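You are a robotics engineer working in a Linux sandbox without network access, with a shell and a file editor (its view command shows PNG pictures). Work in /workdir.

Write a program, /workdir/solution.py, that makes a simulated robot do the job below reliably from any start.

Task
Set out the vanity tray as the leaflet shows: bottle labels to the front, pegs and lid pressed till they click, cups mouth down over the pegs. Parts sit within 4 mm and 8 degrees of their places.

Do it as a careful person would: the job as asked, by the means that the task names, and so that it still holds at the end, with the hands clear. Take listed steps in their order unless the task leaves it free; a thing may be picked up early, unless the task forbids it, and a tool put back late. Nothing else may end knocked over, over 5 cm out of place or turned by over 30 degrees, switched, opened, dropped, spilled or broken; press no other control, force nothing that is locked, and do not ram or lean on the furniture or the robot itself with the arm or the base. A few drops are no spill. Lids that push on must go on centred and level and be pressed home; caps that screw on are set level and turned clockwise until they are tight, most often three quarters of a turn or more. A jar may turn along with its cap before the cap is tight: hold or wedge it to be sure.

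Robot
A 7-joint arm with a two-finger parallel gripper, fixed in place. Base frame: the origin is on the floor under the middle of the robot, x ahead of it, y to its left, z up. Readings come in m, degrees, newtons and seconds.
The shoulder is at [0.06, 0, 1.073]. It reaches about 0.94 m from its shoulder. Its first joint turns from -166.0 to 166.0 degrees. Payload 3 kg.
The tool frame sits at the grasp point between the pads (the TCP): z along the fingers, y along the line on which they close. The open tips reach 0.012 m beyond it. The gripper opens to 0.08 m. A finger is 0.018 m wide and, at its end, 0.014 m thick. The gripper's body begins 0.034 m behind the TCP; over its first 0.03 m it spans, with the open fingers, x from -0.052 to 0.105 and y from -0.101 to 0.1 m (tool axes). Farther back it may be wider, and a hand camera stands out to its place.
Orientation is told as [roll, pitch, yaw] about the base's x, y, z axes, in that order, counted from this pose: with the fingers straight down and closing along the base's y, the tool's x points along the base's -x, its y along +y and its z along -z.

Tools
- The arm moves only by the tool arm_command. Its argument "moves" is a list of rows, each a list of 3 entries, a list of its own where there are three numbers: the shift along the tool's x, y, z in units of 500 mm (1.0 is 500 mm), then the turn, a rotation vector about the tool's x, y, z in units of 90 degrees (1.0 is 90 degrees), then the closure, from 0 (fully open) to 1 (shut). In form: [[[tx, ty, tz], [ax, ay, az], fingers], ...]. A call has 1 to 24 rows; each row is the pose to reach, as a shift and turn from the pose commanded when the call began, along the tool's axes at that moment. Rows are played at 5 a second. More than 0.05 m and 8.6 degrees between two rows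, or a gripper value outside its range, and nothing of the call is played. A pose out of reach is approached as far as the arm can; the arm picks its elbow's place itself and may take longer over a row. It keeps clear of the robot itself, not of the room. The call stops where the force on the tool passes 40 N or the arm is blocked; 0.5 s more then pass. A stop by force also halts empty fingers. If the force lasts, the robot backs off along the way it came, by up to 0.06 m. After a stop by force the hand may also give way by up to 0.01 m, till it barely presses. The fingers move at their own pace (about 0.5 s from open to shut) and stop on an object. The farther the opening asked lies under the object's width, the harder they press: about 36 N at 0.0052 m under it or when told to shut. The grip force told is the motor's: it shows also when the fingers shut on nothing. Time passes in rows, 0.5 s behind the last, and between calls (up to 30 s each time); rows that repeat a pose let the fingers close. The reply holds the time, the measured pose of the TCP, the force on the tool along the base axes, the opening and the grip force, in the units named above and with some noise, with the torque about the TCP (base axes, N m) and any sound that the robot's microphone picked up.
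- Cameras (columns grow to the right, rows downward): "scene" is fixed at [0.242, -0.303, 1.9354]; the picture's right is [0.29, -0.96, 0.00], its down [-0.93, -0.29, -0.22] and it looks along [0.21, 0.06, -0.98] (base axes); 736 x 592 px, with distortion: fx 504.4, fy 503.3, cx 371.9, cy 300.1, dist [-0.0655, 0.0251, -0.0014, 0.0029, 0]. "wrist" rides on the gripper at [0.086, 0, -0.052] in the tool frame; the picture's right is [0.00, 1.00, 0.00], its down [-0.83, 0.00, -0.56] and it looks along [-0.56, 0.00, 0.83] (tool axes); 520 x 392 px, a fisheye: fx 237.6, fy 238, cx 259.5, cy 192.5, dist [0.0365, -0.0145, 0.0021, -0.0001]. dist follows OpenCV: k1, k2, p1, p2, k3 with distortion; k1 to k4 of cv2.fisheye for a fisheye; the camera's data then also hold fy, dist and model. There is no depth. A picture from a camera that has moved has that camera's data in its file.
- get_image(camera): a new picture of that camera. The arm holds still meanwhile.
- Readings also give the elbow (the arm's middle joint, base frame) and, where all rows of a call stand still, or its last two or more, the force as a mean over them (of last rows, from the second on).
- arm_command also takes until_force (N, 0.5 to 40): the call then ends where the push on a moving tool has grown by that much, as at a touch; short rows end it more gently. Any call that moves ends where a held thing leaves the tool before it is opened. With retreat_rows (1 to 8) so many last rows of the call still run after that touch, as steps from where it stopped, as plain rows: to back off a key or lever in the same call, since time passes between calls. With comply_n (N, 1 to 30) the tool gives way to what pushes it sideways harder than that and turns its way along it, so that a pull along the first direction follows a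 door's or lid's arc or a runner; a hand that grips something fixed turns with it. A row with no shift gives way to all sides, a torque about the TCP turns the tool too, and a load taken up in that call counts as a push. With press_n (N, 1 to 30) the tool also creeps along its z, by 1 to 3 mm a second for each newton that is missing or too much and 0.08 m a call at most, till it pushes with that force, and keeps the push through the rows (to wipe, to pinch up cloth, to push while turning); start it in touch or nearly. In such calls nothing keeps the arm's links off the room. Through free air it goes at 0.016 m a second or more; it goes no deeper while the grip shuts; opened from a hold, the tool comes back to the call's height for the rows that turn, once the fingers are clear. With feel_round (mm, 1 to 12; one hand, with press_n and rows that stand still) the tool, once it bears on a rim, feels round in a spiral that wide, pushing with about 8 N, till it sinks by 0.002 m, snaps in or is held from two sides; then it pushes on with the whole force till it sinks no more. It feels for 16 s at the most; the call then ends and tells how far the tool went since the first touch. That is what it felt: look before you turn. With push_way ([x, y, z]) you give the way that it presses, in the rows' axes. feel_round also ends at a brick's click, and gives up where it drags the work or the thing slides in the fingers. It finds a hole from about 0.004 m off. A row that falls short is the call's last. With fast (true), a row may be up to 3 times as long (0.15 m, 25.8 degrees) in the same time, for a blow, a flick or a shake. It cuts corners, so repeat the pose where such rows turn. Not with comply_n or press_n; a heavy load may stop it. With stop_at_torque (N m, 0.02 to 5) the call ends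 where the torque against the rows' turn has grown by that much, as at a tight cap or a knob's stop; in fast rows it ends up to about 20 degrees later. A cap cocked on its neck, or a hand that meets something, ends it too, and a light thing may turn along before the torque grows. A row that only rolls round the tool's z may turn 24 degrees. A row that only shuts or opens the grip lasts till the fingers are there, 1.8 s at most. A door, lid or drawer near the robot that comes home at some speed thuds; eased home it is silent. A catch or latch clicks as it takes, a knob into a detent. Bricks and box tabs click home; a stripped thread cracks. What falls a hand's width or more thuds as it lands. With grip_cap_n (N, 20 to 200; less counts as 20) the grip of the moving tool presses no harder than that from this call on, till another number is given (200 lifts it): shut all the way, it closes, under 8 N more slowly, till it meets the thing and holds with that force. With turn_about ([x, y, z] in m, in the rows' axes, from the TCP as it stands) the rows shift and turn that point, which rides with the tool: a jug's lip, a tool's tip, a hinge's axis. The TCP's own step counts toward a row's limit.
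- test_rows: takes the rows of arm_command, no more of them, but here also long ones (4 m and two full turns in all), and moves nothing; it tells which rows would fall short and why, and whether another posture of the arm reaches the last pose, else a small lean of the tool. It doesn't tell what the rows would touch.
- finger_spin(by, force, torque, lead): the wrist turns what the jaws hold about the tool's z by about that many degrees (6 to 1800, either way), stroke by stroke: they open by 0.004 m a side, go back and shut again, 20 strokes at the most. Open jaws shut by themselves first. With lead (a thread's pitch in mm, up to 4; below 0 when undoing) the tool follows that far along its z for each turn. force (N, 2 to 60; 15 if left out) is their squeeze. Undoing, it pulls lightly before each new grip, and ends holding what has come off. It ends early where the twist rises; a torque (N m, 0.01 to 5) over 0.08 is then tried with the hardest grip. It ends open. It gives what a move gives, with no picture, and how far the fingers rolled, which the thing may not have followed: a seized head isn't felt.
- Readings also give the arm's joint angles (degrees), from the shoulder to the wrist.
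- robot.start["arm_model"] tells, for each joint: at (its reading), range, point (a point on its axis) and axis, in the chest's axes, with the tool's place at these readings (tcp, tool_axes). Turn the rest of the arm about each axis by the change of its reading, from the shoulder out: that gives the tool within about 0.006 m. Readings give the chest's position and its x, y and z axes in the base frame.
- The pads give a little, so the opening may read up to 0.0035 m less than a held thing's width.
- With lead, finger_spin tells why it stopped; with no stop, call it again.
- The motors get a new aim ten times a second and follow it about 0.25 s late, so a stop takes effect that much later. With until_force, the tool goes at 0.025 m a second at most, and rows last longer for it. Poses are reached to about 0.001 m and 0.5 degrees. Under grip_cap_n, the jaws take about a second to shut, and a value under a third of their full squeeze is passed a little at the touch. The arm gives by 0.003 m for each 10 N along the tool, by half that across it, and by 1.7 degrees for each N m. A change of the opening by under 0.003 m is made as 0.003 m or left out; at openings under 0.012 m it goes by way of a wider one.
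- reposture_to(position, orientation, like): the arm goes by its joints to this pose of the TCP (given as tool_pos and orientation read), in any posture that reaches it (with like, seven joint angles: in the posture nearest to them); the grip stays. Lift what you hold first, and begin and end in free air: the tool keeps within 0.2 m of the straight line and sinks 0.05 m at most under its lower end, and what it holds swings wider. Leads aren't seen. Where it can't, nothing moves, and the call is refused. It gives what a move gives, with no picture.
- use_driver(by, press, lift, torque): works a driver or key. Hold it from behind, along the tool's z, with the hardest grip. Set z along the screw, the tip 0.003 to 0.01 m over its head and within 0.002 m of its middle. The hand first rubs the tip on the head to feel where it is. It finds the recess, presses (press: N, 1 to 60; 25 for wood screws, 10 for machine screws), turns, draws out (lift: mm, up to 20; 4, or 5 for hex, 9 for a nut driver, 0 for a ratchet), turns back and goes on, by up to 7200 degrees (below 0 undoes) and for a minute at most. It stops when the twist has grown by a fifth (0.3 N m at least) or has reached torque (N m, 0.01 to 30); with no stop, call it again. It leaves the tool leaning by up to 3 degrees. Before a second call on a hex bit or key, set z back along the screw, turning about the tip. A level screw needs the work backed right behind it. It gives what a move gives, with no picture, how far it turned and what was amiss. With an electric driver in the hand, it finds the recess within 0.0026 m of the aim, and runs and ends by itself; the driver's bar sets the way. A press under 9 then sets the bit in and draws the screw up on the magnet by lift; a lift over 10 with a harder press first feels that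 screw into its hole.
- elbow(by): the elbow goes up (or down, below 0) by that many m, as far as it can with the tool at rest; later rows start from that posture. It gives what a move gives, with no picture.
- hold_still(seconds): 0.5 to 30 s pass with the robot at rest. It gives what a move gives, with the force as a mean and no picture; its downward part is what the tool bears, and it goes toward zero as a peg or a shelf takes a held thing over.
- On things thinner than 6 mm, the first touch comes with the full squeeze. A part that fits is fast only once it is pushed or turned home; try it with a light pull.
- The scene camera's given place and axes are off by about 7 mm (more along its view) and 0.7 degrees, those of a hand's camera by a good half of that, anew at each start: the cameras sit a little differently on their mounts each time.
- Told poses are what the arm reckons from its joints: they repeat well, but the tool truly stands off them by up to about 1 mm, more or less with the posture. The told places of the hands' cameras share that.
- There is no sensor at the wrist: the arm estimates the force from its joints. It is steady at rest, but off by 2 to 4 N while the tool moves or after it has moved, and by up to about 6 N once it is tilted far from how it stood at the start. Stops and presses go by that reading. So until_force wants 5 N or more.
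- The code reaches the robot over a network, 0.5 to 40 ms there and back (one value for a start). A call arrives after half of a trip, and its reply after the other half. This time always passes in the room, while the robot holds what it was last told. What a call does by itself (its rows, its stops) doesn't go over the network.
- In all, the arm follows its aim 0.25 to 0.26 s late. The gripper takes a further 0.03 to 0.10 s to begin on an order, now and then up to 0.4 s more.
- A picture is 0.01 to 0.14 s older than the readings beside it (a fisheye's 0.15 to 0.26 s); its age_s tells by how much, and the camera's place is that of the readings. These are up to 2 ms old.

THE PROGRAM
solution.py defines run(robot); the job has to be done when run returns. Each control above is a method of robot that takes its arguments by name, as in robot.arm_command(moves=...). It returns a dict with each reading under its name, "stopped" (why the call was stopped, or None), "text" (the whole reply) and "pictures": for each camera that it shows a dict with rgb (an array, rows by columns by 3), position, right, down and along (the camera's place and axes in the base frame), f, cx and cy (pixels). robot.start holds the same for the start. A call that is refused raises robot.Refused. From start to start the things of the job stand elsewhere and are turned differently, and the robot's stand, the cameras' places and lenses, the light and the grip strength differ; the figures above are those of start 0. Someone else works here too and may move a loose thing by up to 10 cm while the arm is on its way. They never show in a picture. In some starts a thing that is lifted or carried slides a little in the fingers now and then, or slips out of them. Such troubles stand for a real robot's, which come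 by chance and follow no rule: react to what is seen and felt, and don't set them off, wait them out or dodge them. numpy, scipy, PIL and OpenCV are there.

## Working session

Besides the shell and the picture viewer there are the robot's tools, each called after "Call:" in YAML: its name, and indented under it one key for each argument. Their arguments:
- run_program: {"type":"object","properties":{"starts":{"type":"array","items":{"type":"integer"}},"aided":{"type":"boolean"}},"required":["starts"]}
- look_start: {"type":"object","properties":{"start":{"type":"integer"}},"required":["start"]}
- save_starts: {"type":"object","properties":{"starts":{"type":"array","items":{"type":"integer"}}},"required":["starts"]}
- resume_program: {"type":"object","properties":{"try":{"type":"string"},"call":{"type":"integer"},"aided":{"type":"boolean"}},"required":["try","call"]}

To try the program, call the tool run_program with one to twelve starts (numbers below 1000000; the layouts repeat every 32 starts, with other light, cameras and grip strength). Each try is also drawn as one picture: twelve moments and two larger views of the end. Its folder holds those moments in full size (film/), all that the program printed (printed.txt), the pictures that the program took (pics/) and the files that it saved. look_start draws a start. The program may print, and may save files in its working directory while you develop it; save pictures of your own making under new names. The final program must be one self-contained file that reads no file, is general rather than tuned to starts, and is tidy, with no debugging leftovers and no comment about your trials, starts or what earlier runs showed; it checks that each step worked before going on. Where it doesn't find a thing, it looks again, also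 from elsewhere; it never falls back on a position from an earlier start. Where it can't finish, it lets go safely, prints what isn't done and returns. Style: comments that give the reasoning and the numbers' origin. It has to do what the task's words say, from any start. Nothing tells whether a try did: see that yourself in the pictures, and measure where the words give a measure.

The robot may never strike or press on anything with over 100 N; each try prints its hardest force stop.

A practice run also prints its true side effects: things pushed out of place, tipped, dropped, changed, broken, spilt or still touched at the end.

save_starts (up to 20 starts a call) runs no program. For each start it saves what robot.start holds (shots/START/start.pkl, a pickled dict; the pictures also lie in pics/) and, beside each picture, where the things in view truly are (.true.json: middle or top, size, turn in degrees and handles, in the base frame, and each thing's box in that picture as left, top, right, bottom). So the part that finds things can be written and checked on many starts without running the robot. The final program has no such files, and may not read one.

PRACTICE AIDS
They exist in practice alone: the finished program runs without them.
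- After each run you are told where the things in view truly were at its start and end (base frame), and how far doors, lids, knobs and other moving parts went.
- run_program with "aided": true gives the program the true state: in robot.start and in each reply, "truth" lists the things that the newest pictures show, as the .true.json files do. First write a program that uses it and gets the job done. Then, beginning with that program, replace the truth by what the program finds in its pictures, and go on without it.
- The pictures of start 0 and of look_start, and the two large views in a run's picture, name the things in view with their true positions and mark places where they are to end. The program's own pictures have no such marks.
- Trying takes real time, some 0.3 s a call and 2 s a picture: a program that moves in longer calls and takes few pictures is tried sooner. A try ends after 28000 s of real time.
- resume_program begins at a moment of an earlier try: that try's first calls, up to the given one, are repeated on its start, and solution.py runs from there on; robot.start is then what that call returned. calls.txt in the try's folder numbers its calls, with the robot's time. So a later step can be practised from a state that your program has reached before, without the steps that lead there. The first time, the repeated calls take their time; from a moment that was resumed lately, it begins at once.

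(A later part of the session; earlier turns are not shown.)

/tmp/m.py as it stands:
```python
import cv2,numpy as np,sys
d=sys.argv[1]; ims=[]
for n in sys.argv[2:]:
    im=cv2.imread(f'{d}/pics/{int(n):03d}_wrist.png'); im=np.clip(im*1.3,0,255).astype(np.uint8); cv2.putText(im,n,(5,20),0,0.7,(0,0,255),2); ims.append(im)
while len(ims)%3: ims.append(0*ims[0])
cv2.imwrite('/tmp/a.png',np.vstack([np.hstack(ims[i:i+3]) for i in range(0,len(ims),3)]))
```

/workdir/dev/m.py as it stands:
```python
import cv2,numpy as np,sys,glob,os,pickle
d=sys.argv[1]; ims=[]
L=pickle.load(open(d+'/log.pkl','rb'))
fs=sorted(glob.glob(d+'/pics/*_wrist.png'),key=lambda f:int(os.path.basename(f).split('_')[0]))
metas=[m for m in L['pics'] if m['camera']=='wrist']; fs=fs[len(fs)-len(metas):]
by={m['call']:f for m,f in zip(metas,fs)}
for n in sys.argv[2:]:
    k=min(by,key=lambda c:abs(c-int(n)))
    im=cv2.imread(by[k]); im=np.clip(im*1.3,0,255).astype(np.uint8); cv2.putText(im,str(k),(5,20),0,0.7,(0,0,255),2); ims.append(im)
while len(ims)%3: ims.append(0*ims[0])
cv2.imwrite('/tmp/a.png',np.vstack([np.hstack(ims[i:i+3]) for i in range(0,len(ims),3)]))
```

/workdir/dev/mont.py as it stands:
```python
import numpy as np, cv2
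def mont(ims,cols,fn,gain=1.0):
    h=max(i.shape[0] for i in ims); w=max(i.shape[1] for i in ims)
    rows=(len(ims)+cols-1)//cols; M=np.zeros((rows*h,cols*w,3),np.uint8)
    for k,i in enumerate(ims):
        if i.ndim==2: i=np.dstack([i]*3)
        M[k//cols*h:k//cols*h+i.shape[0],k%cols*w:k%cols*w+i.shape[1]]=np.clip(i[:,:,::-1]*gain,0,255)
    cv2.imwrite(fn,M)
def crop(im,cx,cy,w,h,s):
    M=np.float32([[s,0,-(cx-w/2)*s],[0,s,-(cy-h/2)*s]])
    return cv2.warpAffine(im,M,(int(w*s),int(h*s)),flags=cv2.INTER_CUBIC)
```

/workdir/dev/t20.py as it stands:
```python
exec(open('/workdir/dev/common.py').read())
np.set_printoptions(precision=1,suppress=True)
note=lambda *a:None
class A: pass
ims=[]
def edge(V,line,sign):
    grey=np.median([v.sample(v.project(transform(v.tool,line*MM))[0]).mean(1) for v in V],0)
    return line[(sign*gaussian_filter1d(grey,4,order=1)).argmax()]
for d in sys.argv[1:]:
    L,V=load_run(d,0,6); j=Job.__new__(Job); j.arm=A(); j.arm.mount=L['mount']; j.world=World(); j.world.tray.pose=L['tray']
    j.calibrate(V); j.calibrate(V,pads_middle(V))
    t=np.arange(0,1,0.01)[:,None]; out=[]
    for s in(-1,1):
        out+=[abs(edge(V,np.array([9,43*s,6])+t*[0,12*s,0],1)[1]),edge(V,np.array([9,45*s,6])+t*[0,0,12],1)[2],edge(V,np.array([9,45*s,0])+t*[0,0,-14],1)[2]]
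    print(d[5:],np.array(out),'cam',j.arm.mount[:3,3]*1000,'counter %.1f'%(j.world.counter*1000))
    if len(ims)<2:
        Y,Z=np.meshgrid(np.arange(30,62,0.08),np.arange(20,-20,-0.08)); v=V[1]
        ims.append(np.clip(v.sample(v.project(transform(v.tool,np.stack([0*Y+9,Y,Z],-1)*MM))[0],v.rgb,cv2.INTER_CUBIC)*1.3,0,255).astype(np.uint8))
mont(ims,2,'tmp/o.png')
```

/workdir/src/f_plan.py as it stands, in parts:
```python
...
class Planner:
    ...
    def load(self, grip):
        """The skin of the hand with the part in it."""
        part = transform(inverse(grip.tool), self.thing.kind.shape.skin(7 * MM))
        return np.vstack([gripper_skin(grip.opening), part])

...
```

```bash
cd /workdir && cat src/f_plan.py
```

```text
# ----------------------------------------------------------------------------------------------
# Keeping clear of things
# ----------------------------------------------------------------------------------------------

HAND_SKIN = hand_shape(spare=3).skin(9 * MM)
FINGER_SKIN = finger_shape(2 * MM).skin(4 * MM)


def gripper_skin(opening):
    spread = np.sign(FINGER_SKIN) * [0, opening / 2 - MM, 0]
    return np.vstack([HAND_SKIN, FINGER_SKIN + spread])


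class Terrain:
    """The height of whatever stands on the counter. The hand only ever goes up and down between
    things, so a pose is free, with the whole way down to it, if the hand stays over this surface."""

    CELL = 2 * MM
    ORIGIN = np.array([-0.4, -1.2])
    MARGINS = (2, 4, 8, 14, 24)     # mm to the side

    def __init__(self, things, floor):
        self.height = np.full((900, 1200), floor, np.float32)
        for shape, T in things:
            corners = transform(T, shape.corners())
            (i0, j0), (i1, j1) = self.cells(corners.min(0) - 2 * MM), self.cells(corners.max(0) + 4 * MM)
            i, j = np.mgrid[i0:i1, j0:j1]
            top = corners[:, 2].max() + 0.01
            sky = np.stack([i * self.CELL + self.ORIGIN[0], j * self.CELL + self.ORIGIN[1],
                            np.full(i.shape, top)], -1).reshape(-1, 3)
            drop = shape.entry(transform(inverse(T), sky), transform(inverse(T), sky - UP), 0.5 * MM)
            self.height[i0:i1, j0:j1] = np.maximum(self.height[i0:i1, j0:j1], top - drop.reshape(i.shape))
        self.widened = {}

    def cells(self, points):
        index = np.rint((points[..., :2] - self.ORIGIN) / self.CELL).astype(int)
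        return index[..., 0].clip(0, 899), index[..., 1].clip(0, 1199)

    def surface(self, margin):
        """The heights, with everything wider by margin (mm) on all sides."""
        if margin not in self.widened:
            disc = cv2.getStructuringElement(cv2.MORPH_ELLIPSE, (abs(margin) + 1,) * 2)
            self.widened[margin] = (cv2.dilate if margin > 0 else cv2.erode)(self.height, disc)
        return self.widened[margin]

    def headroom(self, points, margin):
        """For each set of points: how far it is above everything within margin (mm) of it."""
        return (points[..., 2] - self.surface(margin)[self.cells(points)]).min(-1)

    def bears(self, kind, T):
        """Whether a thing can rest at T: it sinks into nothing, and is propped on all sides of its middle."""
        skin = transform(T, kind.shape.skin(7 * MM))
        feet = skin[self.headroom(skin[:, None], 6) < 6 * MM] - kind.middle(T)
        return self.headroom(skin, -6) > -3 * MM and (feet @ circle(1, 0, sides=8).T > -4 * MM).any(0).all()

    def margin(self, points):
        """For each set of points: the widest of the margins (mm) that it keeps, or 0."""
        kept, free = np.zeros(len(points)), np.arange(len(points))
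        for margin in self.MARGINS:
            free = free[self.headroom(points[free], margin) > 0.5 * MM]
            kept[free] = margin
        return kept


def carried(tools, points):
    """Points of the tool frame, for each of many tool poses."""
    return points @ tools[:, :3, :3].transpose(0, 2, 1) + tools[:, None, :3, 3]


def drawn_back(tool):
    """Where the hand goes as it lets go. If it lies nearly level, it can't rise before it has backed off."""
    return tool @ pose(-0.025 * UP) if tool[2, 2] > -np.cos(58 * DEG) else tool


def over(thing, tool, opening):
    """The tool raised till all of the hand is well over the thing's top."""
    top = transform(thing.pose, thing.kind.shape.corners())[:, 2].max()
    lowest = transform(tool, gripper_skin(opening))[:, 2].min()
    return shifted(tool, max(top + 0.018 - lowest, 0.02) * UP)


def plan_route(chain, terrain, start, joints, goal, skin, lowest=0.0):
    """Tool poses from start to goal that keep the skin points over everything, or None.

    The tool swings round the shoulder, so that the first joint does most of the work. Where that
    is out of reach, it is first drawn in to where the arm is most nimble, and turned there. Where it
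    can't rise over its neighbours at either end, it slips out between them."""
    end_joints, reached = chain.solve(goal[None])
    if not reached[0]:
        return None
    a, b = (np.array([*chain.polar(T[:3, 3]), T[2, 3], *tool_angles(T)]) for T in (start, goal))
    # Of the two ways round, take the one that the last joint's range allows.
    turn = (b[0] - a[0]) - (end_joints[0, 6] - joints[6])
    b[3] = a[3] + turn + wrap(b[3] - a[3] - turn)
    radii = sorted((0.62, 0.5, 0.7), key=lambda radius: abs(radius - a[1]) + abs(radius - b[1]))
    for slip, radius in product((False, True), [None] + radii):
        stations = [a, b]
        if radius:
            stations[1:1] = [np.array([s[0], radius, *s[2:]]) for s in (a, b)]
        course = [a]
        for p, q in zip(stations, stations[1:]):
            length = np.hypot((q[0] - p[0]) * max(p[1], q[1]), q[1] - p[1])
            rows = int(max(length / 0.043, np.linalg.norm(q[3:] - p[3:]) / (7.8 * DEG))) + 1
            course += list(np.linspace(p, q, 3 * rows + 1)[1:])     # three checks to a row
        tools = np.array([pose([chain.shoulder[0] + r * np.cos(bearing),
                                chain.shoulder[1] + r * np.sin(bearing), z], tool_axes(*angles))
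                          for bearing, r, z, *angles in course])
        points = carried(tools, skin)
        short = 0.025 - terrain.headroom(points, 24)
        if slip:
            away = np.minimum(*(np.linalg.norm((points - end)[..., :2], axis=2).max(1) for end in points[[0, -1]]))
            for margin in (14, 8, 4, 2):
                short[away < 6 * margin * MM] = 0.018 - terrain.headroom(points[away < 6 * margin * MM], margin)
        for _ in range(3):
            need = np.maximum(tools[:, 2, 3] + short, max(min(a[2], b[2]), lowest))
            need[[0, -1]] = np.maximum(need[[0, -1]], [a[2], b[2]])
            need = cv2.dilate(need[None], np.ones((1, 7)))[0]
            # Up once and down once, and no higher than it takes.
            tools[:, 2, 3] = np.minimum(np.maximum.accumulate(need),
                                        np.maximum.accumulate(need[::-1])[::-1])
            way, reached = chain.solve(tools, spare=np.arange(len(tools)) > 2)
            room, margin = (0.01, 14) if slip else (0.025, 24)
            short = np.maximum(room - terrain.headroom(chain.wrist_points(way), margin), 0)
            if short.max() < MM:
                break
        reached[:3] |= tools[0, 2, 3] < a[2] + 5 * MM       # where it is, it can be
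        if reached.all() and short.max() < MM and np.abs(np.diff(way[3:, 6])).max(initial=0) < 1:
            # The arm lags behind its rows; it waits a row at either corner, so as not to cut it.
            return [tools[0], *tools[::3], tools[-1], goal]
    return None


# ----------------------------------------------------------------------------------------------
# Choosing grips
# ----------------------------------------------------------------------------------------------

@dataclass(eq=False)
class Grip:
    tool: np.ndarray    # in the part's frame
    hold: Hold
    cost: float

    @property
    def opening(self):
        return (self.hold.width + 2 * self.hold.spare) * MM


@cache
def grips_of(kind, wider=0):
    grips = []
    for hold in kind.holds:
        hold = replace(hold, spare=min(hold.spare + wider, (FULL_OPENING / MM - hold.width) / 2))
        for tilt in np.radians(hold.tilts):
            # The tips end 12 mm beyond the TCP and are 18 mm wide.
            z = hold.tips + 12 * np.cos(tilt) + 9 * abs(np.sin(tilt))
            for off in {0, -hold.slack, hold.slack}:
                grips += [Grip(upright(hold.x * MM, 0, z * MM, yaw * DEG) @ pose((off * MM, 0, 0), tool_axes(0, tilt)),
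                               hold, hold.cost + abs(tilt / (18 * DEG)) ** 1.5 + 2 * bool(off))
                          for yaw in hold.yaws]
    return grips


def pinches_lying(kind, T):
    """Where a part that lies at T can be pinched: the way that the fingers close, the point between
    them, and its width (mm) there."""
    if kind is CADDY:   # so bulky that only its corners fit in the hand
        half = np.ptp(kind.shape.corners(), axis=0) / 2
        return [(T[:3, axis], kind.middle(T) + T[:3, :3] @ (np.insert(corner, axis, 0) * (half - 18 * MM)),
                 2 * half[axis] / MM)
                for axis in (1, 2) if abs(T[2, axis]) < 0.7 for corner in product((-1, 1), repeat=2)]
    across = unit(np.cross(UP, T[:3, 2])) if kind.shape.cones else min(T[:3, :2].T, key=lambda axis: abs(axis[2]))
    pinches = []
    for waist in np.outer(kind.waists, UP) * MM:
        outside = waist + 0.1 * across @ T[:3, :3]
        pinches.append((across, transform(T, waist), 200 * (1 - kind.shape.entry(outside, waist[None], 0)[0])))
    if kind is PEG:     # short enough to be taken by its ends, as it must be if it has rolled against a wall
        pinches += [(T[:3, 2], kind.middle(T) + off * MM * across, kind.length / MM) for off in (-6, 0, 6)]
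    return pinches


def grips_lying(kind, T, terrain, pinches=None, skew=0.0):
    """Grips for a part that lies at T. One across it, with the hand tilted far towards its top, can
    stand it up, which tilts the hand as far the other way. One that is skew to it turns it as it closes."""
    itself, grips = Terrain([(kind.shape, T)], 0), []
    for closing, middle, width in pinches or pinches_lying(kind, T):
        closing = rotation(skew * UP) @ closing
        up = unit(UP - closing[2] * closing)
        axes = np.stack([np.cross(closing, up), closing, up], 1)
        span = (width + 18 * abs(np.sin(skew))) / np.cos(skew)      # between the pads' corners
        spare = min((span - width) / 2 + np.clip(width / 4, 4.5, 7), (FULL_OPENING / MM - width) / 2)
        # What stands well is first stood on the counter, and then seated with a proper grip.
        hold = Hold(width, 0, spare=spare, final=kind.wobble > 0)
        for yaw, tilt in product((0, np.pi), np.radians(range(-64, 65, 16 if skew else 4))):
            grip = Grip(pose(middle, axes @ tool_axes(yaw, tilt)), hold, 0)
            # The hand stays off everything, but the tips' lowest corner must get under the part's middle.
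            skin = transform(grip.tool, gripper_skin(grip.opening))
            rise = max(1.2 * MM - min(terrain.headroom(skin, 2), itself.headroom(skin, 2)), 0)
            bite = (12 * np.cos(tilt) + 9 * abs(np.sin(tilt))) * MM - rise
            if bite > (-2.5 if kind is SIGN else 3) * MM:
                grips.append(Grip(inverse(T) @ shifted(grip.tool, rise * UP), hold, (rise / (6 * MM)) ** 2 + abs(tilt)))
    return grips


RUN_UP = 4 * MM     # between the fingers and a part that they are about to push


def pushes(kind, T, goal, terrain):
    """Poses of the shut fingers, as grips, from which they can push a part that lies at T to the goal."""
    start, end = kind.middle(T), kind.middle(goal)
    body, way, grips = transform(T, kind.shape.skin(7 * MM)), unit(end - start), []
    body = body[np.abs((body - start) @ np.cross(UP, way)) < 0.02]      # what of it is before the fingers
    track, itself = np.linspace(0, end - start, 12)[:, None], Terrain([(kind.shape, T)], 0)
    for yaw, tilt in product(np.arctan2(way[1], way[0]) + np.arange(8) * 45 * DEG, np.radians(range(-48, 49, 16))):
        tool = pose(start, tool_axes(yaw, tilt))
        skin = transform(tool, gripper_skin(0))
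        tips = skin[skin[:, 2] < skin[:, 2].min() + 0.012]
        back = ((body @ way).min() - (tips @ way).max() - RUN_UP) * way
        rise = max(1.2 * MM - min(*terrain.headroom(skin + back + track, 4), itself.headroom(skin + back, 2)), 0)
        overlap = body[:, 2].max() - (tips[:, 2].min() + rise)
        if overlap > 3.5 * MM:
            grips.append(Grip(inverse(T) @ shifted(tool, back + rise * UP), Hold(0, 0, spare=0), 8 * MM / overlap))
    return grips


def grips_at(kind, T, terrain):
    # The hand comes straight down, so to get its tips 2 cm down a part that leans, it opens wider.
    return grips_lying(kind, T, terrain) if lying(T) else grips_of(kind, int(20 * np.tan(lean_of(T))))


@dataclass
class Move:
    """One carry, into the part's seat or else aside; or a shove, which does not lift the part."""
    cost: float
    thing: Thing = None
    grip: Grip = None
    place: Place = None
    shove: bool = False


NO_MOVE = Move(np.inf)


class Planner:
    """Weighs the ways in which one part can be taken and set down. A cost of 1 is about as bad as
    a hand tilted by 18 degrees or passing within 8 mm of something."""

    CROWDING = {24: 0, 14: 0.3, 8: 1, 4: 2.5, 2: 6, 0: np.inf}  # the cost of each margin (mm)

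    def __init__(self, arm, world, thing, ignore=()):
        self.arm, self.chain, self.world, self.thing = arm, arm.chain, world, thing
        self.terrain = world.terrain(thing, *ignore)
        self.grips = self.untried(grips_at(thing.kind, thing.pose, self.terrain))
        self.seats = [seat.pose for seat in world.seats(thing)]

    def untried(self, grips):
        return [grip for grip in grips
                if not any(np.allclose(grip.tool, failed.tool, atol=2 * MM) for failed in self.thing.failed)]

    def costs(self, grips, poses):
        """How awkward each grip is with the part at each pose; inf where it can't be done."""
        costs = np.full((len(grips), len(poses)), np.inf)
        tools = (np.array(poses) @ np.reshape([grip.tool for grip in grips], (-1, 1, 4, 4))).reshape(-1, 4, 4)
        openings = np.repeat([grip.opening for grip in grips], len(poses))
        for opening in set(openings):
            # Round parts bring the hand to the same pose in many ways.
            index = np.flatnonzero(openings == opening)
            _, first, same = np.unique(tools[index].round(4) + 0.0, axis=0,
                                       return_index=True, return_inverse=True)
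            batches = np.array_split(tools[index[first]], len(first) // 200 + 1)
            costs.flat[index] = np.concatenate([self.tool_costs(b, opening) for b in batches])[same.ravel()]
        return costs

    def tool_costs(self, tools, opening):
        margins = self.terrain.margin(carried(tools, gripper_skin(opening)))
        tilts = np.degrees(np.arccos(-tools[:, 2, 2].clip(-1, 1)))      # of the hand as it is, lying parts too
        costs = np.where(tilts < 76, (tilts / 55) ** 6, np.inf) + [self.CROWDING[margin] for margin in margins]
        free = np.flatnonzero(np.isfinite(costs))
        if len(free):
            joints, reached = self.chain.solve(tools[free])
            reached &= self.chain.solve(pose(0.05 * UP) @ tools[free])[1]       # to lift it
            wrist = self.chain.wrist_points(joints)
            costs[free[~reached | (self.terrain.headroom(wrist, 8) < 4 * MM)]] = np.inf
            # Corrections need room in the joints: mind a nearly stretched or tightly folded elbow.
            elbow = joints[:, 3] / DEG
            costs[free] += (np.maximum(0, 52 - elbow) / 9) ** 2 + np.maximum(0, elbow - 150) / 4
        return costs

    def snags(self, grips, T, leaving=False):
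        """For each grip: inf if with the part at T the hand would meet the part itself, or else 0."""
        itself = Terrain([(self.thing.kind.shape, T)], 0)
        tools = [drawn_back(T @ grip.tool) if leaving else T @ grip.tool for grip in grips]
        margin = 0 if lying(T) else 2       # grips for a lying part are made with a margin already
        return np.array([0 if itself.headroom(transform(tool, gripper_skin(grip.opening)), margin) > 0 else np.inf
                         for tool, grip in zip(tools, grips)])

    def own_costs(self, grips, T):
        return self.snags(grips, T) + [grip.cost for grip in grips]

    def leaving(self, grips, goals):
        """How awkward each grip is with the part at each of these goals, which differ only in place and turn."""
        return self.costs(grips, goals) + self.snags(grips, goals[0], leaving=True)[:, None]

    def seating_with(self, grips):
        costs = np.full((len(grips), len(self.seats)), np.inf)
        final = np.flatnonzero([grip.hold.final for grip in grips])
        costs[final] = self.leaving([grips[i] for i in final], self.seats)
        return costs

    @cached_property
    def taking(self):
        return self.costs(self.grips, [self.thing.pose])[:, 0] + self.own_costs(self.grips, self.thing.pose)

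    @cached_property
    def seating(self):
        return self.seating_with(self.grips)

    def load(self, grip):
        """The skin of the hand with the part in it."""
        part = transform(inverse(grip.tool), self.thing.kind.shape.skin(7 * MM))
        return np.vstack([gripper_skin(grip.opening), part])

    def cheapest(self, costs, grips, goals):
        """Of a table of costs by grip and goal, the least one for which there are ways, too."""
        arm, chain, costs, terrain = self.arm, self.chain, costs.copy(), self.world.terrain()
        for _ in range(20):
            if not np.isfinite(costs).any():
                break
            i, j = np.unravel_index(costs.argmin(), costs.shape)
            grip = grips[i]
            start, goal = self.thing.pose @ grip.tool, goals[j] @ grip.tool
            if not plan_route(chain, terrain, arm.tool, arm.joints, over(self.thing, start, grip.opening),
                              gripper_skin(grip.opening)):
                costs[i] = np.inf
            elif not plan_route(chain, self.terrain, start, chain.solve(start[None])[0][0], goal, self.load(grip)):
                costs[i, j] = np.inf
            else:
                return costs[i, j], grip, j
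        return np.inf, None, 0

    def direct(self):
        cost, grip, j = self.cheapest(self.taking[:, None] + self.seating, self.grips, self.seats)
        return Move(cost, self.thing, grip, self.world.seats(self.thing)[j])

    def spots(self, places, rest):
        return [upright(*place, self.world.counter, yaw) @ rest for place in places for yaw in np.arange(12) * 30 * DEG]

    def aside(self, places, rest=np.eye(4)):
        """To one of these places, resting so, and turned so that the next carry is easy."""
        kind = self.thing.kind
        if not len(places):
            return NO_MOVE
        spots = self.spots(places, rest)
        again = grips_at(kind, spots[0], Terrain([], self.world.counter))
        onward = self.seating_with(again).min(1)
        if lying(rest):
            stood = self.leaving(again, self.spots(places, np.eye(4))).min(1)
            onward = np.minimum(onward, stood + kind.wobble + 4)
        own = self.own_costs(again, spots[0])
        onward += own
        second = onward.argsort()[:16]
        # If no turn makes the next carry easy, any will do for a part that is to stand, or is hard to get at now.
        gains = not lying(rest) or self.taking.min(initial=np.inf) > own.min() + 4
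        later = (self.costs([again[i] for i in second], spots) + onward[second, None]).min(
            0, initial=20 if gains else np.inf)
        best = later.argsort()[:48]
        spots, later = [spots[j] for j in best], later[best]
        # Standing a part up leaves so few of the grips that all must be tried.
        first = np.flatnonzero(np.isfinite(self.taking)) if lying(self.thing.pose) else self.taking.argsort()[:8]
        grips = [self.grips[i] for i in first]
        cost, grip, j = self.cheapest(self.taking[first, None] + self.leaving(grips, spots) + later, grips, spots)
        return Move(cost + (0 if lying(rest) else kind.wobble), self.thing, grip, Place(spots[j]))

    def free_places(self, shun=(), rest=np.eye(4)):
        """Roomy places within easy reach, where the counter is sure to be: amid the things as found."""
        size = np.linalg.norm(transform(rest, self.thing.kind.shape.corners())[:, :2], axis=1).max()
        places = np.mgrid[-0.2:1:0.015, -1:1:0.015].reshape(2, -1).T
        places = places[self.world.extent.find_simplex(places) >= 0]
        low, tall = (cv2.distanceTransform((self.terrain.height < self.world.counter + height).astype(np.uint8),
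                                           cv2.DIST_L2, 3)[self.terrain.cells(places)] * Terrain.CELL
                     for height in (2 * MM, 40 * MM))
        merit = np.minimum(tall, 0.12) - 0.5 * np.maximum(np.abs(self.chain.polar(places)[1] - 0.57) - 0.1, 0)
        for point in shun:
            merit -= np.maximum(0.22 - np.linalg.norm(places - point[:2], axis=1), 0)
        merit[low < size + 12 * MM] = -np.inf
        chosen = []
        while len(chosen) < (12 if lying(rest) else 4) and np.isfinite(merit.max()):
            chosen.append(places[merit.argmax()])
            merit[np.linalg.norm(places - chosen[-1], axis=1) < 0.09] = -np.inf
        return chosen

    def rescue(self):
        """For a part that has fallen over: straight to its seat, or stood up, or else laid where there is room."""
        kind, T = self.thing.kind, self.thing.pose
        move = min(self.direct(), self.aside(self.free_places()), key=lambda move: move.cost)
        # The caddy gets from its side to its foot by way of its end. The lid lies farther over than
        # the hand can turn, but it rights itself if it is let go at 64 degrees.
        for tip, spin in kind.lies + ((64, 0),) * (kind is LID):
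            rests = [kind.resting(tip, spin + turn) for turn in (range(0, 360, 2) if kind.shape.cones else (0, 180))]
            rests.sort(key=lambda rest: -rest[2, :3] @ T[2, :3])        # the side that is up stays up
            for rest in rests[:2 if kind is CADDY else 1]:
                if np.isinf(move.cost):
                    move = self.aside(self.free_places(rest=rest), rest)
        return move

    def shoves(self):
        """The ways to push a fallen part, along it or across it, and to turn it between the fingers:
        (its new pose, grips, cost)."""
        kind, T, terrain = self.thing.kind, self.thing.pose, self.terrain
        ways = circle(1, 0, sides=4) @ rotation(np.arctan2(T[1, 2], T[0, 2]) * UP).T
        for way, distance in product(ways, np.array([7, 13, 19, 26, 50, 75, 100, 130, 160]) * MM):
            goal = shifted(T, distance * way)
            if distance < 0.03 or self.world.extent.find_simplex(kind.middle(goal)[:2]) >= 0:
                yield goal, pushes(kind, T, goal, terrain), distance / 0.02
        for pinch, skew in product(pinches_lying(kind, T), np.radians([20, -20, 35, -35, 50, -50])):
            if abs(transform(inverse(T), pinch[1])[2] / kind.length - 0.5) < 0.3:   # an end would slip away
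                yield swung(T, pinch[1], skew), grips_lying(kind, T, terrain, [pinch], skew), 3 * abs(skew)

    def shove(self):
        """For a fallen part that no grip gets at: a shove to where one does."""
        kind, T, terrain, moves = self.thing.kind, self.thing.pose, self.terrain, [NO_MOVE]
        for goal, grips, effort in self.shoves():
            way = np.array([between(T, goal, share) for share in np.linspace(0, 1, 12)])
            swept = carried(way, kind.shape.skin(7 * MM))
            grips = self.untried(grips)
            if grips and terrain.headroom(swept, -6).min() > -3 * MM and terrain.bears(kind, goal):
                later = self.costs(grips_lying(kind, goal, terrain), [goal]).min(initial=np.inf)
                end = T if grips[0].opening else goal       # the hand stays put while it turns the part
                costs = self.costs(grips, [T, end]).sum(1) + self.own_costs(grips, T) + later + effort
                cost, grip, _ = self.cheapest(costs[:, None], grips, [end])
                moves.append(Move(cost, self.thing, grip, Place(goal), shove=True))
        return min(moves, key=lambda move: move.cost)

    def ease(self):
        return self.taking.min(initial=np.inf) + (0 if lying(self.thing.pose) else self.seating.min())


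def clearing(planner, movable):
    """A carry that gets one of these parts out of the way, if that helps."""
    arm, world, thing = planner.arm, planner.world, planner.thing
    ends = [thing.pose[:3, 3], planner.seats[0][:3, 3]]
    limit = Planner(arm, world, thing, movable).ease() + 3
    if planner.ease() <= limit:
        return NO_MOVE
    # Imagine them all gone, then put back those that do no harm, the farthest first.
    movable = sorted(movable, key=lambda other: -np.linalg.norm(other.pose[:3, 3] - ends, axis=1).min())
    for other in movable:
        rest = [each for each in movable if each is not other]
        if Planner(arm, world, thing, rest).ease() <= limit:
            movable = rest
    for other in reversed(movable):
        mover = Planner(arm, world, other)
        move = mover.aside(mover.free_places(shun=ends))
        if np.isfinite(move.cost):
            return move
    return NO_MOVE


def next_move(arm, world, thing):
    """The next carry on the way to having this part seated: straight there if that is easy enough,
    else to a place where it can be taken anew, or else of another part that is in the way."""
    planner = Planner(arm, world, thing)
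    move = planner.rescue() if lying(thing.pose) else planner.direct()
    if move.cost < (np.inf if lying(thing.pose) else 8):
        return move
    if np.isfinite(planner.ease()) and not lying(thing.pose):
        aside = planner.aside(planner.free_places())
        move = aside if aside.cost + 4 < move.cost else move
    if move.cost < 14:
        return move
    parts = [other for other in world.standing(thing) if other.seat and np.isfinite(other.kind.wobble)]
    cleared = clearing(planner, [other for other in parts if not other.seated])
    if cleared.grip or move.grip:
        return cleared if cleared.grip else move
    if lying(thing.pose) and np.isinf(planner.ease()):
        move = planner.shove()
    # As the last resort, a part that is set in already comes out again for a while.
    return move if move.grip else clearing(planner, [other for other in parts
                                                     if not other.clicked and not world.contents(other)])
```

```bash
cd /workdir && python3 dev/m.py runs/041_start203 47 53 56 93 97 99 109 131 230 && sed -n 130,175p runs/041_start203/notes.txt | cut -c1-150
```

```text
  refit 0.09 turned 0.17 [-5.   0.1 -6.8] 12
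  host tray [-0.3 -0.2 -0.2]
  lowered [0. 0.] [ 0.1  0.4 -9. ] of 6.0 [-2.1, -0.2, 1.0] 244
  pushed False [ 0.8  0.9 -9.5] [-3.7, -0.4, 2.6]
  pressed False [-3.7 -2.4 -9.4] [0.5, -5.4, 5.8] None
  lowered [-1.  1.] [-0.1  0.3 -1.8] of 6.0 [-2.4, -1.8, 0.9] 250
  pushed False [  1.4   1.5 -11.5] [-2.0, -0.8, 1.0]
  pressed False [ -4.3   1.7 -12.4] [-4.7, -2.1, 13.0] None
  lowered [ 1. -1.] [ 0.2  0.3 -9.7] of 6.0 [-2.7, -1.4, 0.5] 257
  pushed False [  1.1   0.3 -10.5] [-2.3, -2.2, 2.6]
  pressed False [ -4.6  -1.1 -10.3] [-1.3, -4.9, 8.2] None
  gauge 0.09 [ 0.4 -0.1  0.2] slid 0.26 [ 5.8 -0.  -0. ] 264
  felt -12.2 267
  refit 0.20 turned 0.29 [-2.9 -0.1 -1.8] 7
  host tray [ 0.1  0.4 -0.7]
TROUBLE held as it is now, it leaves the hand no room 268
  gauge 0.28 [-1.3 -0.  -0.4] slid 0.28 [ 1.6 -0.1  2.4] 275
  refit 0.28 turned 0.30 [-2.2 -0.1 -0.6] 4
  lowered [0. 0.] [0.3 0.4 6.1] of 0 [0.7, 0.5, 1.1] 281
  after 0.08 rival 0.00 [-0.7  1.   0. ] 1.5
  after 0.18 rival 0.00 [1.8 0.2 0.1] 1.2
  after 0.14 rival 0.00 [0.6 1.4 0. ] 1.8
left peg ASIDE cost 18.2 w 15.595214652845367 [-151.   12.] call 292
  latest 0.27
  hover 0.53 [ 2.2  4.7 -0.1] 1.3
  alike 98 98 90 0
left peg ASIDE cost 18.7 w 61.8 [-58. -32.] call 298
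  latest 0.54
  hover 0.35 [-1.4  0.3  0.1] -3.7
  alike 91 91 91 0
TROUBLE the fingers did not close on the left peg 307
   relocate left peg there 0.41
   search left peg 0.00 1 0.31
   search left peg 0.03 1 0.00
   search left peg 0.06 4 0.37
   search left peg 0.09 12 0.24
   search free 0.36
   relocate left peg 0.42 [  9.9   2.3 -16.1] 0
left peg seat cost 0.0 w 16 [-45.   0.] call 315
  latest 0.00
  hover 0.02 [1.3 1.5 0.1] 0.0
   relocate left peg there 0.49
   relocate left peg 0.49 [ 2.2  1.3 -0. ] 1
left peg seat cost 0.0 w 16 [-45.  -0.] call 326
  latest 0.00
  hover 0.03 [-1.   0.4  0. ] -0.0
```

View /tmp/a.png

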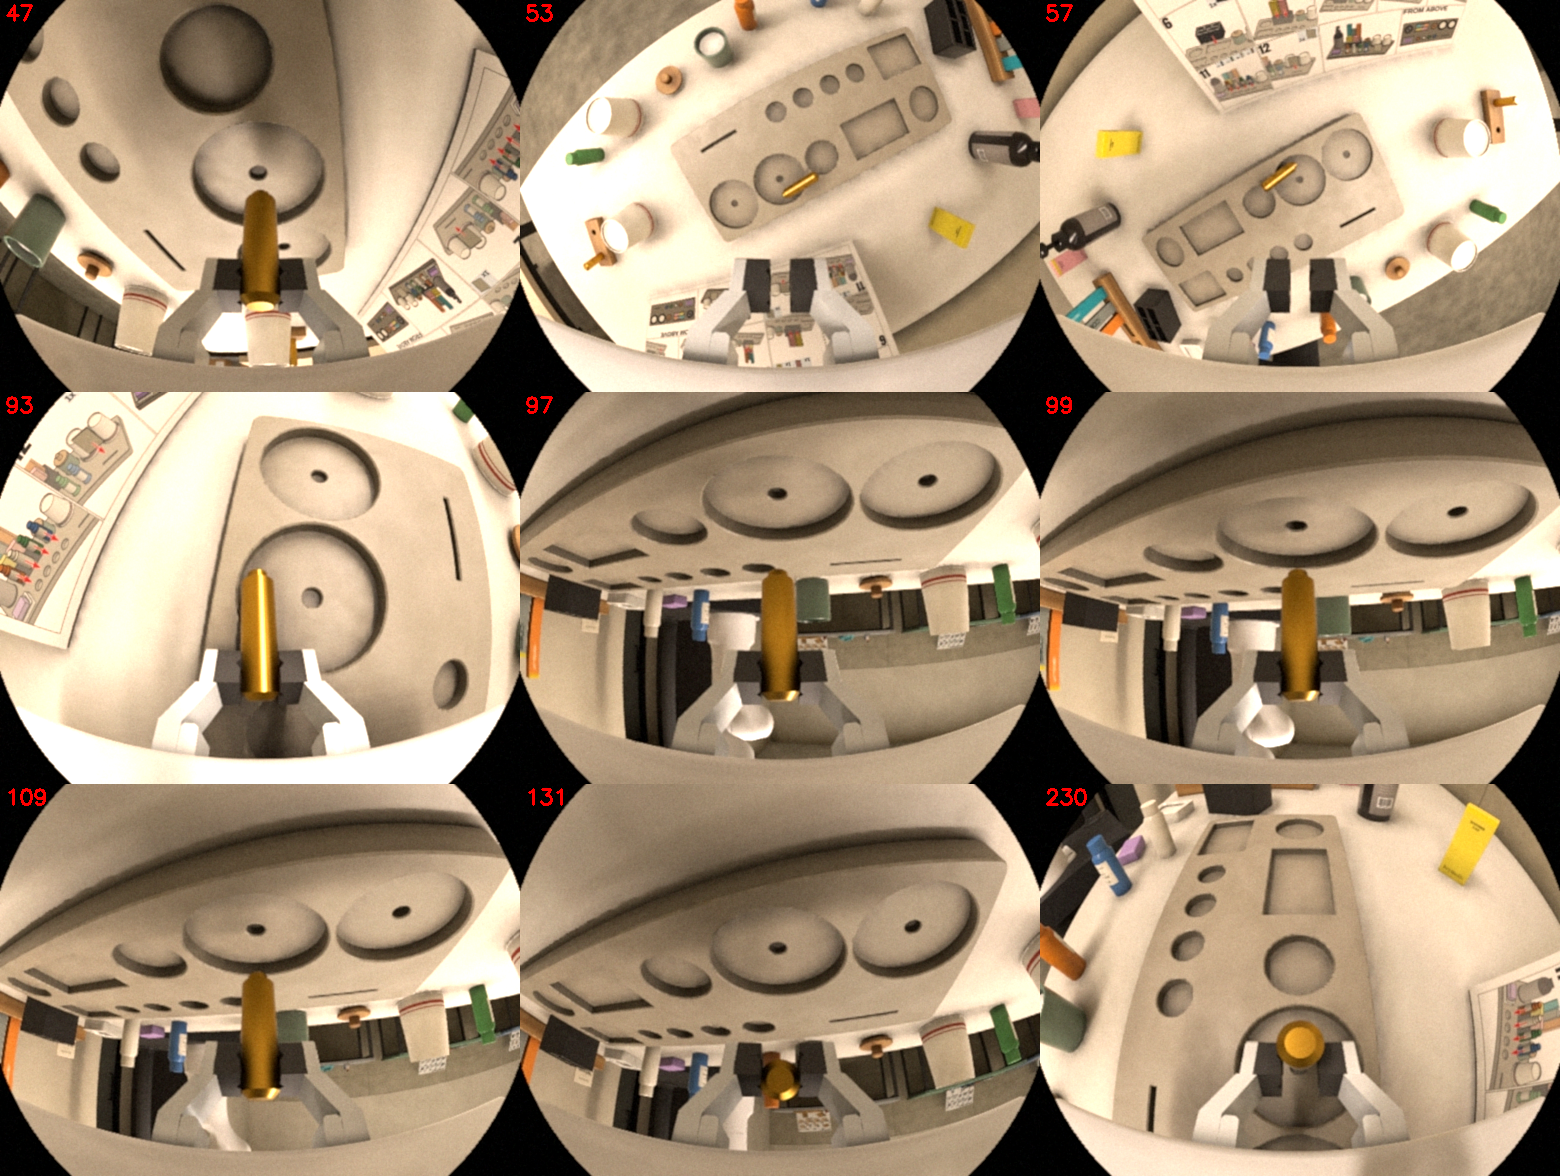

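```bash
cd /workdir && grep -l "peg slipped" runs/*/notes.txt | while read f; do echo $f $(grep -c "peg slipped" $f) $(tail -1 $(dirname $f)/printed.txt); done; cat /tmp/t20.py; sed -n 50,80p dev/common.py; python3 - <<'E'
import pickle
L=pickle.load(open('runs/041_start203/log.pkl','rb'))
for p in L['pics']:
    if 40<p['call']<330:
        t=[t for t in p['truth'] or [] if 'peg' in t['name']]
        if t: print(p['call'],[(x['name'],x.get('centre'),x.get('tilt')) for x in t])
E
```

```text
runs/025_start16/notes.txt 1 Not done: ['left peg', 'left cup', 'dispenser', 'sign']
runs/025_start17/notes.txt 1 Not done: ['left peg', 'left cup', 'orange kit', 'dispenser', 'sign']
runs/028_start10/notes.txt 2 Not done: ['caddy', 'yellow carton', 'pink carton', 'orange kit', 'comb', 'teal kit', 'dispenser', 'shower gel', 'body lotion', 'sign']
runs/028_start11/notes.txt 2 Not done: ['lid', 'comb', 'soap', 'sign']
runs/032_start6/notes.txt 1 The tray is set out.
runs/032_start8/notes.txt 1 The tray is set out.
runs/033_start12/notes.txt 1 Not done: right peg, right cup.
runs/033_start13/notes.txt 1 The tray is set out.
runs/034_start79/notes.txt 2 The tray is set out.
runs/035_start80/notes.txt 1 Not done: left cup, caddy, yellow carton, pink carton, orange kit, comb, teal kit.
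runs/041_start196/notes.txt 1 Not done: left peg, left cup.
runs/041_start203/notes.txt 2 Not done: left peg, left cup.
exec(open('/workdir/dev/common.py').read())
np.set_printoptions(precision=1,suppress=True)
note=lambda *w:None
d=sys.argv[1]; n=sys.argv[2]; calls=list(map(int,sys.argv[3:]))
L,V=load_run(d); W=World(); th=W.things[n]; kind=th.kind; ims=[]
for c in calls:
    v=min(V,key=lambda v:abs(v.meta['call']-c)); m=v.meta
    for k,t in W.things.items(): t.pose=m['poses'][k]
    T=v.tool@m['held'] if m['holding']==n else th.pose
    t=[t for t in m['truth'] if t['name']==TN[n]][0]
    Tt=shifted(T,t['centre']-kind.middle(T)); oth=W.obstacles(th)
    print(m['call'],'err',(kind.middle(T)-t['centre'])*1000,'yaw',wrap(yaw_of(T)/DEG-t['yaw'],180),t['tilt'],'rate true',W.refine(th,Tt,[v],1.5*MM)[1],'bel',W.refine(th,T,[v],1.5*MM)[1])
    raw=judge(v,kind.shape,Tt,380,oth,1.0)
    P,px,nr,ho=v.visible_edges(kind.shape,Tt,oth); lo,hi=px.min(0)-8,px.max(0)+8; cc=(lo+hi)/2; w=max(hi-lo)
    g=np.clip((v.rgb-v.white.mean()*0.6)*2.5,0,255).astype(np.uint8)
    ims.append(np.vstack([cv2.resize(crop(g,cc[0],cc[1],w,w,380/w),(380,380)),judge(v,kind.shape,T,380,oth,1.0),raw]))
cv2.imwrite('/tmp/a.png',np.hstack(ims)[:,:,::-1])
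def load_run(d,first=0,last=None):
    L=pickle.load(open(d+'/log.pkl','rb')); views=[]
    fs=sorted(glob.glob(d+'/pics/*_wrist.png'),key=lambda f:int(os.path.basename(f).split('_')[0]))
    metas=[m for m in L['pics'] if m['camera']=='wrist']; fs=fs[len(fs)-len(metas):]
    for f,m in list(zip(fs,metas))[first:last]:
        p=json.load(open(f[:-4]+'.json')); p['rgb']=cv2.imread(f)[:,:,::-1].copy()
        if 'tool' in m: v=View(p,m['tool'],L['mount'],m['width'])
        else:
            told=pose(p['position'],Rotation.from_matrix(np.transpose([p['right'],p['down'],p['along']])).as_matrix())
            v=View(p,told@inverse(L['mount']),L['mount']@L['mount_error'],m['width'])
        v.meta=m; v.file=f; views.append(v)
    return L,views
def truth_of(L):
    out=[]
    for tr in [L['start'].get('truth')]+[m['truth'] for m in L['pics']]:
        if not tr: continue
        if isinstance(tr,dict):
            lists=[tr['things']] if 'things' in tr else [x['things'] if isinstance(x,dict) else x for x in tr.values()]
        else: lists=[tr]
        for l in lists:
            for t in l:
                if 'centre' in t and not any(o['name']==t['name'] and np.linalg.norm(np.subtract(o['centre'],t['centre']))<0.005 for o in out): out.append(t)
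    return out
SURVEYS={int(d.split('start')[1]):d for d in sorted(glob.glob('/workdir/runs/00[78]_start*'))}
TN={'caddy':'amenity caddy','dispenser':'hand wash dispenser','yellow carton':'shower cap carton','pink carton':'cotton bud carton','teal kit':'teal dental kit','orange kit':'orange dental kit','soap':'lavender soap','shampoo':'shampoo miniature','shower gel':'shower gel miniature','body lotion':'body lotion miniature','left cup':'rinse cup','right cup':'rinse cup','dish':'china soap dish','conditioner':'conditioner miniature','jar':'cotton pad jar','comb':'comb carton','sign':'welcome sign','left peg':'cup peg','right peg':'cup peg','lid':'wooden jar lid'}
def truth_err(th,tr):
    c=transform(th.pose,(th.kind.shape.corners().min(0)+th.kind.shape.corners().max(0))/2)
    ts=[t for t in tr if t['name']==TN.get(th.name)]
    if not ts: return None
    t=min(ts,key=lambda t:np.linalg.norm(c-t['centre']))
    per=360 if th.kind is BOTTLE else th.kind.period
```

```bash
cd /workdir && cat src/b_view.py; sed -n '/^class Arm/,$p' src/e_arm.py
```

```text
# ----------------------------------------------------------------------------------------------
# Pictures, and fitting shapes to their edges
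# ----------------------------------------------------------------------------------------------

class View:
    """One picture of the hand's camera, with the poses that the tool and the camera had."""

    def __init__(self, picture, tool, mount, opening):
        self.rgb = picture["rgb"].astype(np.float32)
        self.smooth = cv2.GaussianBlur(self.rgb, (0, 0), 0.6)
        self.tool, self.camera = tool, tool @ mount
        self.own = [(PALM, tool), (finger_shape(opening), tool)]    # what of the hand is in the way
        self.focal = np.array([picture["f"], picture.get("fy", picture["f"])])
        self.centre = np.array([picture["cx"], picture["cy"]])
        self.lens = picture["dist"]
        # The brightest fifth of any picture of the work is the white counter.
        some = self.smooth[::4, ::4].reshape(-1, 3)
        self.white = np.median(some[some.sum(1) >= np.percentile(some.sum(1), 80)], 0)

    @property
    def eye(self):
        return self.camera[:3, 3]

    def pixels(self, local):
        """Pixels of points given in the camera's frame, and whether they are in the picture."""
        x, y, z = local[..., 0], local[..., 1], local[..., 2]
        off_axis = np.sqrt(x * x + y * y) + 1e-9
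        angle = np.arctan2(off_axis, z)
        k, a2 = self.lens, angle * angle
        scale = angle * (1 + a2 * (k[0] + a2 * (k[1] + a2 * (k[2] + a2 * k[3])))) / off_axis
        u, v = x * scale * self.focal[0] + self.centre[0], y * scale * self.focal[1] + self.centre[1]
        rows, columns = self.rgb.shape[:2]
        # The fisheye's picture is a disc that goes black a little beyond 59 degrees.
        inside = (u > 3) & (v > 3) & (u < columns - 4) & (v < rows - 4) & (angle < 59 * DEG)
        return np.stack([u, v], -1), inside

    def project(self, points):
        return self.pixels(transform(inverse(self.camera), points))

    def sample(self, pixels, image=None, method=cv2.INTER_LINEAR):
        image = self.smooth if image is None else image
        if pixels.size == 0:
            return np.zeros(pixels.shape[:-1] + image.shape[2:], np.float32)
        grid = pixels.reshape(len(pixels), -1, 2).astype(np.float32)
        values = cv2.remap(image, grid, None, method, borderMode=cv2.BORDER_REPLICATE)
        return values.reshape(pixels.shape[:-1] + image.shape[2:])

    def tint(self, rgb):
        """Redness, blueness and log(brightness), all against the counter: free of cast and light."""
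        level = (np.maximum(rgb, 0) + 6) / (self.white + 6)     # 6 damps the grain in the dark
        top = level.max(-1, keepdims=True)
        return np.concatenate([(level[..., ::2] - level[..., 1:2]) / top, np.log(top)], -1)

    def tints_at(self, points):
        return self.tint(self.sample(self.project(points)[0]))

    def clear(self, points, others=()):
        """Which points are in the picture with neither the robot nor the other things before them."""
        seen = self.project(points)[1]
        for shape, T, grow in [(s, T, 2 * MM) for s, T in self.own] + [(s, T, MM) for s, T in others]:
            back, index = inverse(T), np.flatnonzero(seen)
            seen[index] = ~shape.hides(transform(back, self.eye), transform(back, points[index]), grow)
        return seen

    def visible_edges(self, shape, T, others=()):
        """The shape's edge samples that show: own points, pixels, normals in the picture, hollow."""
        eye = transform(inverse(T), self.eye)
        points, tangents, hollow = shape.edges(eye)
        keep = ~shape.hides(eye, points, -0.4 * MM)
        keep[keep] = self.clear(transform(T, points[keep]), others)
        points, tangents, hollow = points[keep], tangents[keep], hollow[keep]
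        pixels = self.project(transform(T, points))[0]
        along = unit(self.project(transform(T, points + 0.5 * MM * tangents))[0] - pixels)
        # Rims run anticlockwise seen from above, so this normal points out of the hollow.
        return points, pixels, along[:, ::-1] * [-1, 1], hollow

    def steps(self, pixels, normals, hollow, reach):
        """Seeks a step in colour within reach of each pixel, along its normal: (offset, strength).

        Strength runs from 0 (no more than grain) to 1 (a clear edge)."""
        across = np.arange(-reach - 1, reach + 1.01, 0.5)
        along = normals[:, ::-1] * [1, -1]
        grid = (pixels[:, None, None] + across[:, None, None] * normals[:, None, None]
                + np.array([-1.5, 0, 1.5])[:, None] * along[:, None, None])
        profile = self.sample(grid, method=cv2.INTER_CUBIC).mean(2)
        slope = profile[:, 2:] - profile[:, :-2]
        size = np.where(hollow[:, None], slope.mean(2), np.sqrt((slope ** 2).mean(2)))
        before, middle, after = size[:, :-2], size[:, 1:-1], size[:, 2:]
        places = across[2:-2]
        merit = np.sqrt(np.maximum(middle, 0)) * np.exp(-0.5 * (places / reach) ** 2)
        merit *= (middle >= before) & (middle > after)
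        best = (np.arange(len(pixels)), merit.argmax(1))
        bend = np.minimum(before[best] - 2 * middle[best] + after[best], -1e-6)
        offset = places[best[1]] + np.clip(0.25 * (before[best] - after[best]) / bend, -0.25, 0.25)
        # The grain makes slopes of up to about 1.5 grey levels a pixel.
        strength = np.clip((middle[best] - 1.5) / 4, 0, 1) * (merit[best] > 0)
        return offset, strength

    def confirms(self, shape, T, others=()):
        """How many of the shape's edge samples lie on edges in the picture."""
        _, pixels, normals, hollow = self.visible_edges(shape, T, others)
        offset, strength = self.steps(pixels, normals, hollow, 2)
        return strength[np.abs(offset) < 1].sum()


@dataclass
class Fit:
    step: np.ndarray      # the numbers that were sought
    support: float        # the share of the visible edges that the pictures confirm
    count: int            # the number of visible edge samples


def fit_edges(shape, placing, sigma, reaches, others=()):
    """Finds the numbers that lay the shape's edges on those in the pictures.

    placing(numbers) gives a (view, camera pose, shape pose) for each picture; sigma tells how far
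    each number may be from zero; reaches are the search widths in pixels, one for each round."""
    sigma = np.array(sigma, float)
    free = np.flatnonzero(sigma > 0)
    step = np.zeros(len(sigma))
    for reach in reaches:
        matches, strengths = [], []
        for view, camera, T in placing(step):
            # Seen from a camera that has moved, the shape is as if it had moved the other way.
            points, pixels, normals, hollow = view.visible_edges(
                shape, view.camera @ inverse(camera) @ T, others)
            offset, strength = view.steps(pixels, normals, hollow, reach)
            matches.append((points, normals, (pixels * normals).sum(1) + offset))
            strengths.append(strength)
        strength = np.concatenate(strengths)

        def misses(numbers):
            return np.concatenate([
                (view.pixels(transform(inverse(camera) @ T, points))[0] * normals).sum(1) - found
                for (view, camera, T), (points, normals, found) in zip(placing(numbers), matches)])

        miss = misses(step)
        probes = np.diag(0.01 * sigma)[free]
        jacobian = np.stack([(misses(step + probe) - miss) / 0.01 for probe in probes], 1)
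        change = np.zeros(len(free))
        for width in np.geomspace(0.6 * reach, max(0.2 * reach, 0.45), 6):
            weight = strength / (1 + ((miss + jacobian @ change) / width) ** 2) ** 2
            # Neighbouring samples err alike, so each counts as if it were 1 pixel uncertain.
            normal = jacobian.T @ (jacobian * weight[:, None]) + np.eye(len(free))
            change = -np.linalg.solve(normal, jacobian.T @ (weight * miss) + step[free] / sigma[free])
        step[free] += change * sigma[free]
    agree = strength * (np.abs(miss + jacobian @ change) < 0.8)
    return Fit(step, agree.sum() / max(len(agree), 1), len(agree))


def fit_pose(shape, T, views, sigma, reaches, others=()):
    """Refines the pose of a shape at rest; sigma is for shifts and turns in the base's axes."""
    def placing(step):
        moved = nudged(T, step)
        return [(view, view.camera, moved) for view in views]

    fit = fit_edges(shape, placing, sigma, reaches, others)
    return nudged(T, fit.step), fit
class Arm:
    """Moves the tool through poses given in the base frame, and takes the hand's pictures."""

    def __init__(self, robot):
        self.robot = robot
        self.chain = Chain(robot.start)
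        self.state = robot.start
        self.opening = self.width       # what the fingers are asked for with the next rows
        self.aimed = self.tool          # the commanded pose, from which the next rows count
        self.clicked = False
        told = robot.start["pictures"]["wrist"]
        axes = Rotation.from_matrix(np.transpose([told["right"], told["down"], told["along"]]))
        self.mount = inverse(self.tool) @ pose(told["position"], axes.as_matrix())

    @property
    def tool(self):
        roll, pitch, yaw = np.radians(self.state["orientation"])
        return pose(self.state["tool_pos"], tool_axes(yaw, -pitch, roll))

    @property
    def joints(self):
        return np.radians(self.state["joint angles"])

    @property
    def width(self):
        return self.state["width"]

    @property
    def alarmed(self):
        """Whether the last call ended because the fingers felt nothing between them any more."""
        return "left the tool" in (self.state["stopped"] or "")

    def look(self):
        # The camera's told pose and the tool's disagree by a millimetre or two. It is the tool
        # that has to get somewhere, so the camera's pose is reckoned from the tool's.
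        picture = self.robot.get_image(camera="wrist")["pictures"]["wrist"]
        return View(picture, self.tool, self.mount, self.width)

    def raised(self, height):
        return shifted(self.aimed, height * UP)

    def command(self, poses, **options):
        """Plays one row for each pose; tells whether it got to the last one unstopped."""
        closure = float(np.clip(1 - self.opening / FULL_OPENING, 0, 1))
        steps = np.array([inverse(self.aimed) @ T for T in poses])
        shifts, turns = steps[:, :3, 3] / 0.5, Rotation.from_matrix(steps[:, :3, :3]).as_rotvec() / (90 * DEG)
        try:
            self.state = self.robot.arm_command(
                moves=[[shift, turn, closure] for shift, turn in zip(shifts.tolist(), turns.tolist())], **options)
        except self.robot.Refused as refusal:
            raise Trouble(f"the arm refused a move ({refusal})") from None
        self.clicked |= any(sound in str(self.state.get("heard")) for sound in ("snap", "click"))
        stop, tool = self.state["stopped"] or "", self.tool
        # No reading tells the commanded pose, and the joints stick, so that the measured one strays
        # from it by some tenths of a millimetre. It is reckoned from both: the longer the move,
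        # the less the rows are to be trusted.
        reckoned, trust = poses[-1], 0.75 - np.linalg.norm(steps[-1][:3, 3]) / 0.2
        if "on the row's line" in stop:
            line = [between(A, B, share) for A, B in zip([self.aimed] + poses, poses) for share in np.linspace(0, 1, 9)]
            reckoned = min(line, key=lambda T: np.linalg.norm(T[:3, 3] - tool[:3, 3]))
        elif stop or gap(tool, reckoned)[0] > 2 * MM:
            trust = 0
        self.aimed = between(tool, reckoned, max(trust, 0))
        distance, angle = gap(tool, poses[-1])
        return not stop and distance < 8 * MM and angle < 3 * DEG

    def follow(self, poses, stride=0.045, **options):
        """Goes straight from pose to pose; tells whether it got to the last one unstopped."""
        path = []
        for A, B in zip([self.aimed] + poses, poses):
            distance, angle = gap(A, B)
            count = int(max(distance / stride, angle / (8.1 * DEG))) + 1
            path += [between(A, B, share) for share in np.arange(1, count + 1) / count]
        path.append(path[-1])   # a still row, so that the next picture, which is old, shows no motion
        return all(self.command(path[first:first + 24], **options) for first in range(0, len(path), 24))

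    def set_opening(self, opening, **options):
        self.opening = opening
        self.command([self.aimed] * 2, **options)

    def feel_round(self, force, spiral):
        """Feels round on a rim for the hole, and then presses straight down."""
        self.command([self.aimed] * 24, press_n=force, feel_round=spiral, push_way=(-self.aimed[2, :3]).tolist())

    def rest(self, seconds):
        self.state = self.robot.hold_still(seconds=seconds)

    def reposture(self, T, joints):
        """Goes by its joints to this pose, in a posture like this one; tells whether it could."""
        yaw, tilt, roll = np.degrees(tool_angles(T)).tolist()
        try:
            self.state = self.robot.reposture_to(position=T[:3, 3].tolist(), orientation=[roll, -tilt, yaw],
                                                 like=np.degrees(joints).tolist())
        except self.robot.Refused:
            return False
        self.aimed = self.tool
        return True

    def tidy_posture(self):
        """Goes back to the posture that the plans assume, since the wrist's housing swings with
        the elbow. With joint steps of 30 degrees, the tool strays by about 8 mm on the way."""
        for _ in range(3):
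            joints, reached = self.chain.solve(self.tool[None])
            drift = joints[0] - self.joints
            swing = np.linalg.norm(self.chain.wrist_points(joints) - self.chain.wrist_points(self.joints[None]), axis=2)
            if not reached[0] or swing.max() < 0.02:
                return
            if not self.reposture(self.tool, self.joints + drift / max(np.abs(drift).max() / (30 * DEG), 1)):
                return      # the posture that it has reaches this pose as well
```

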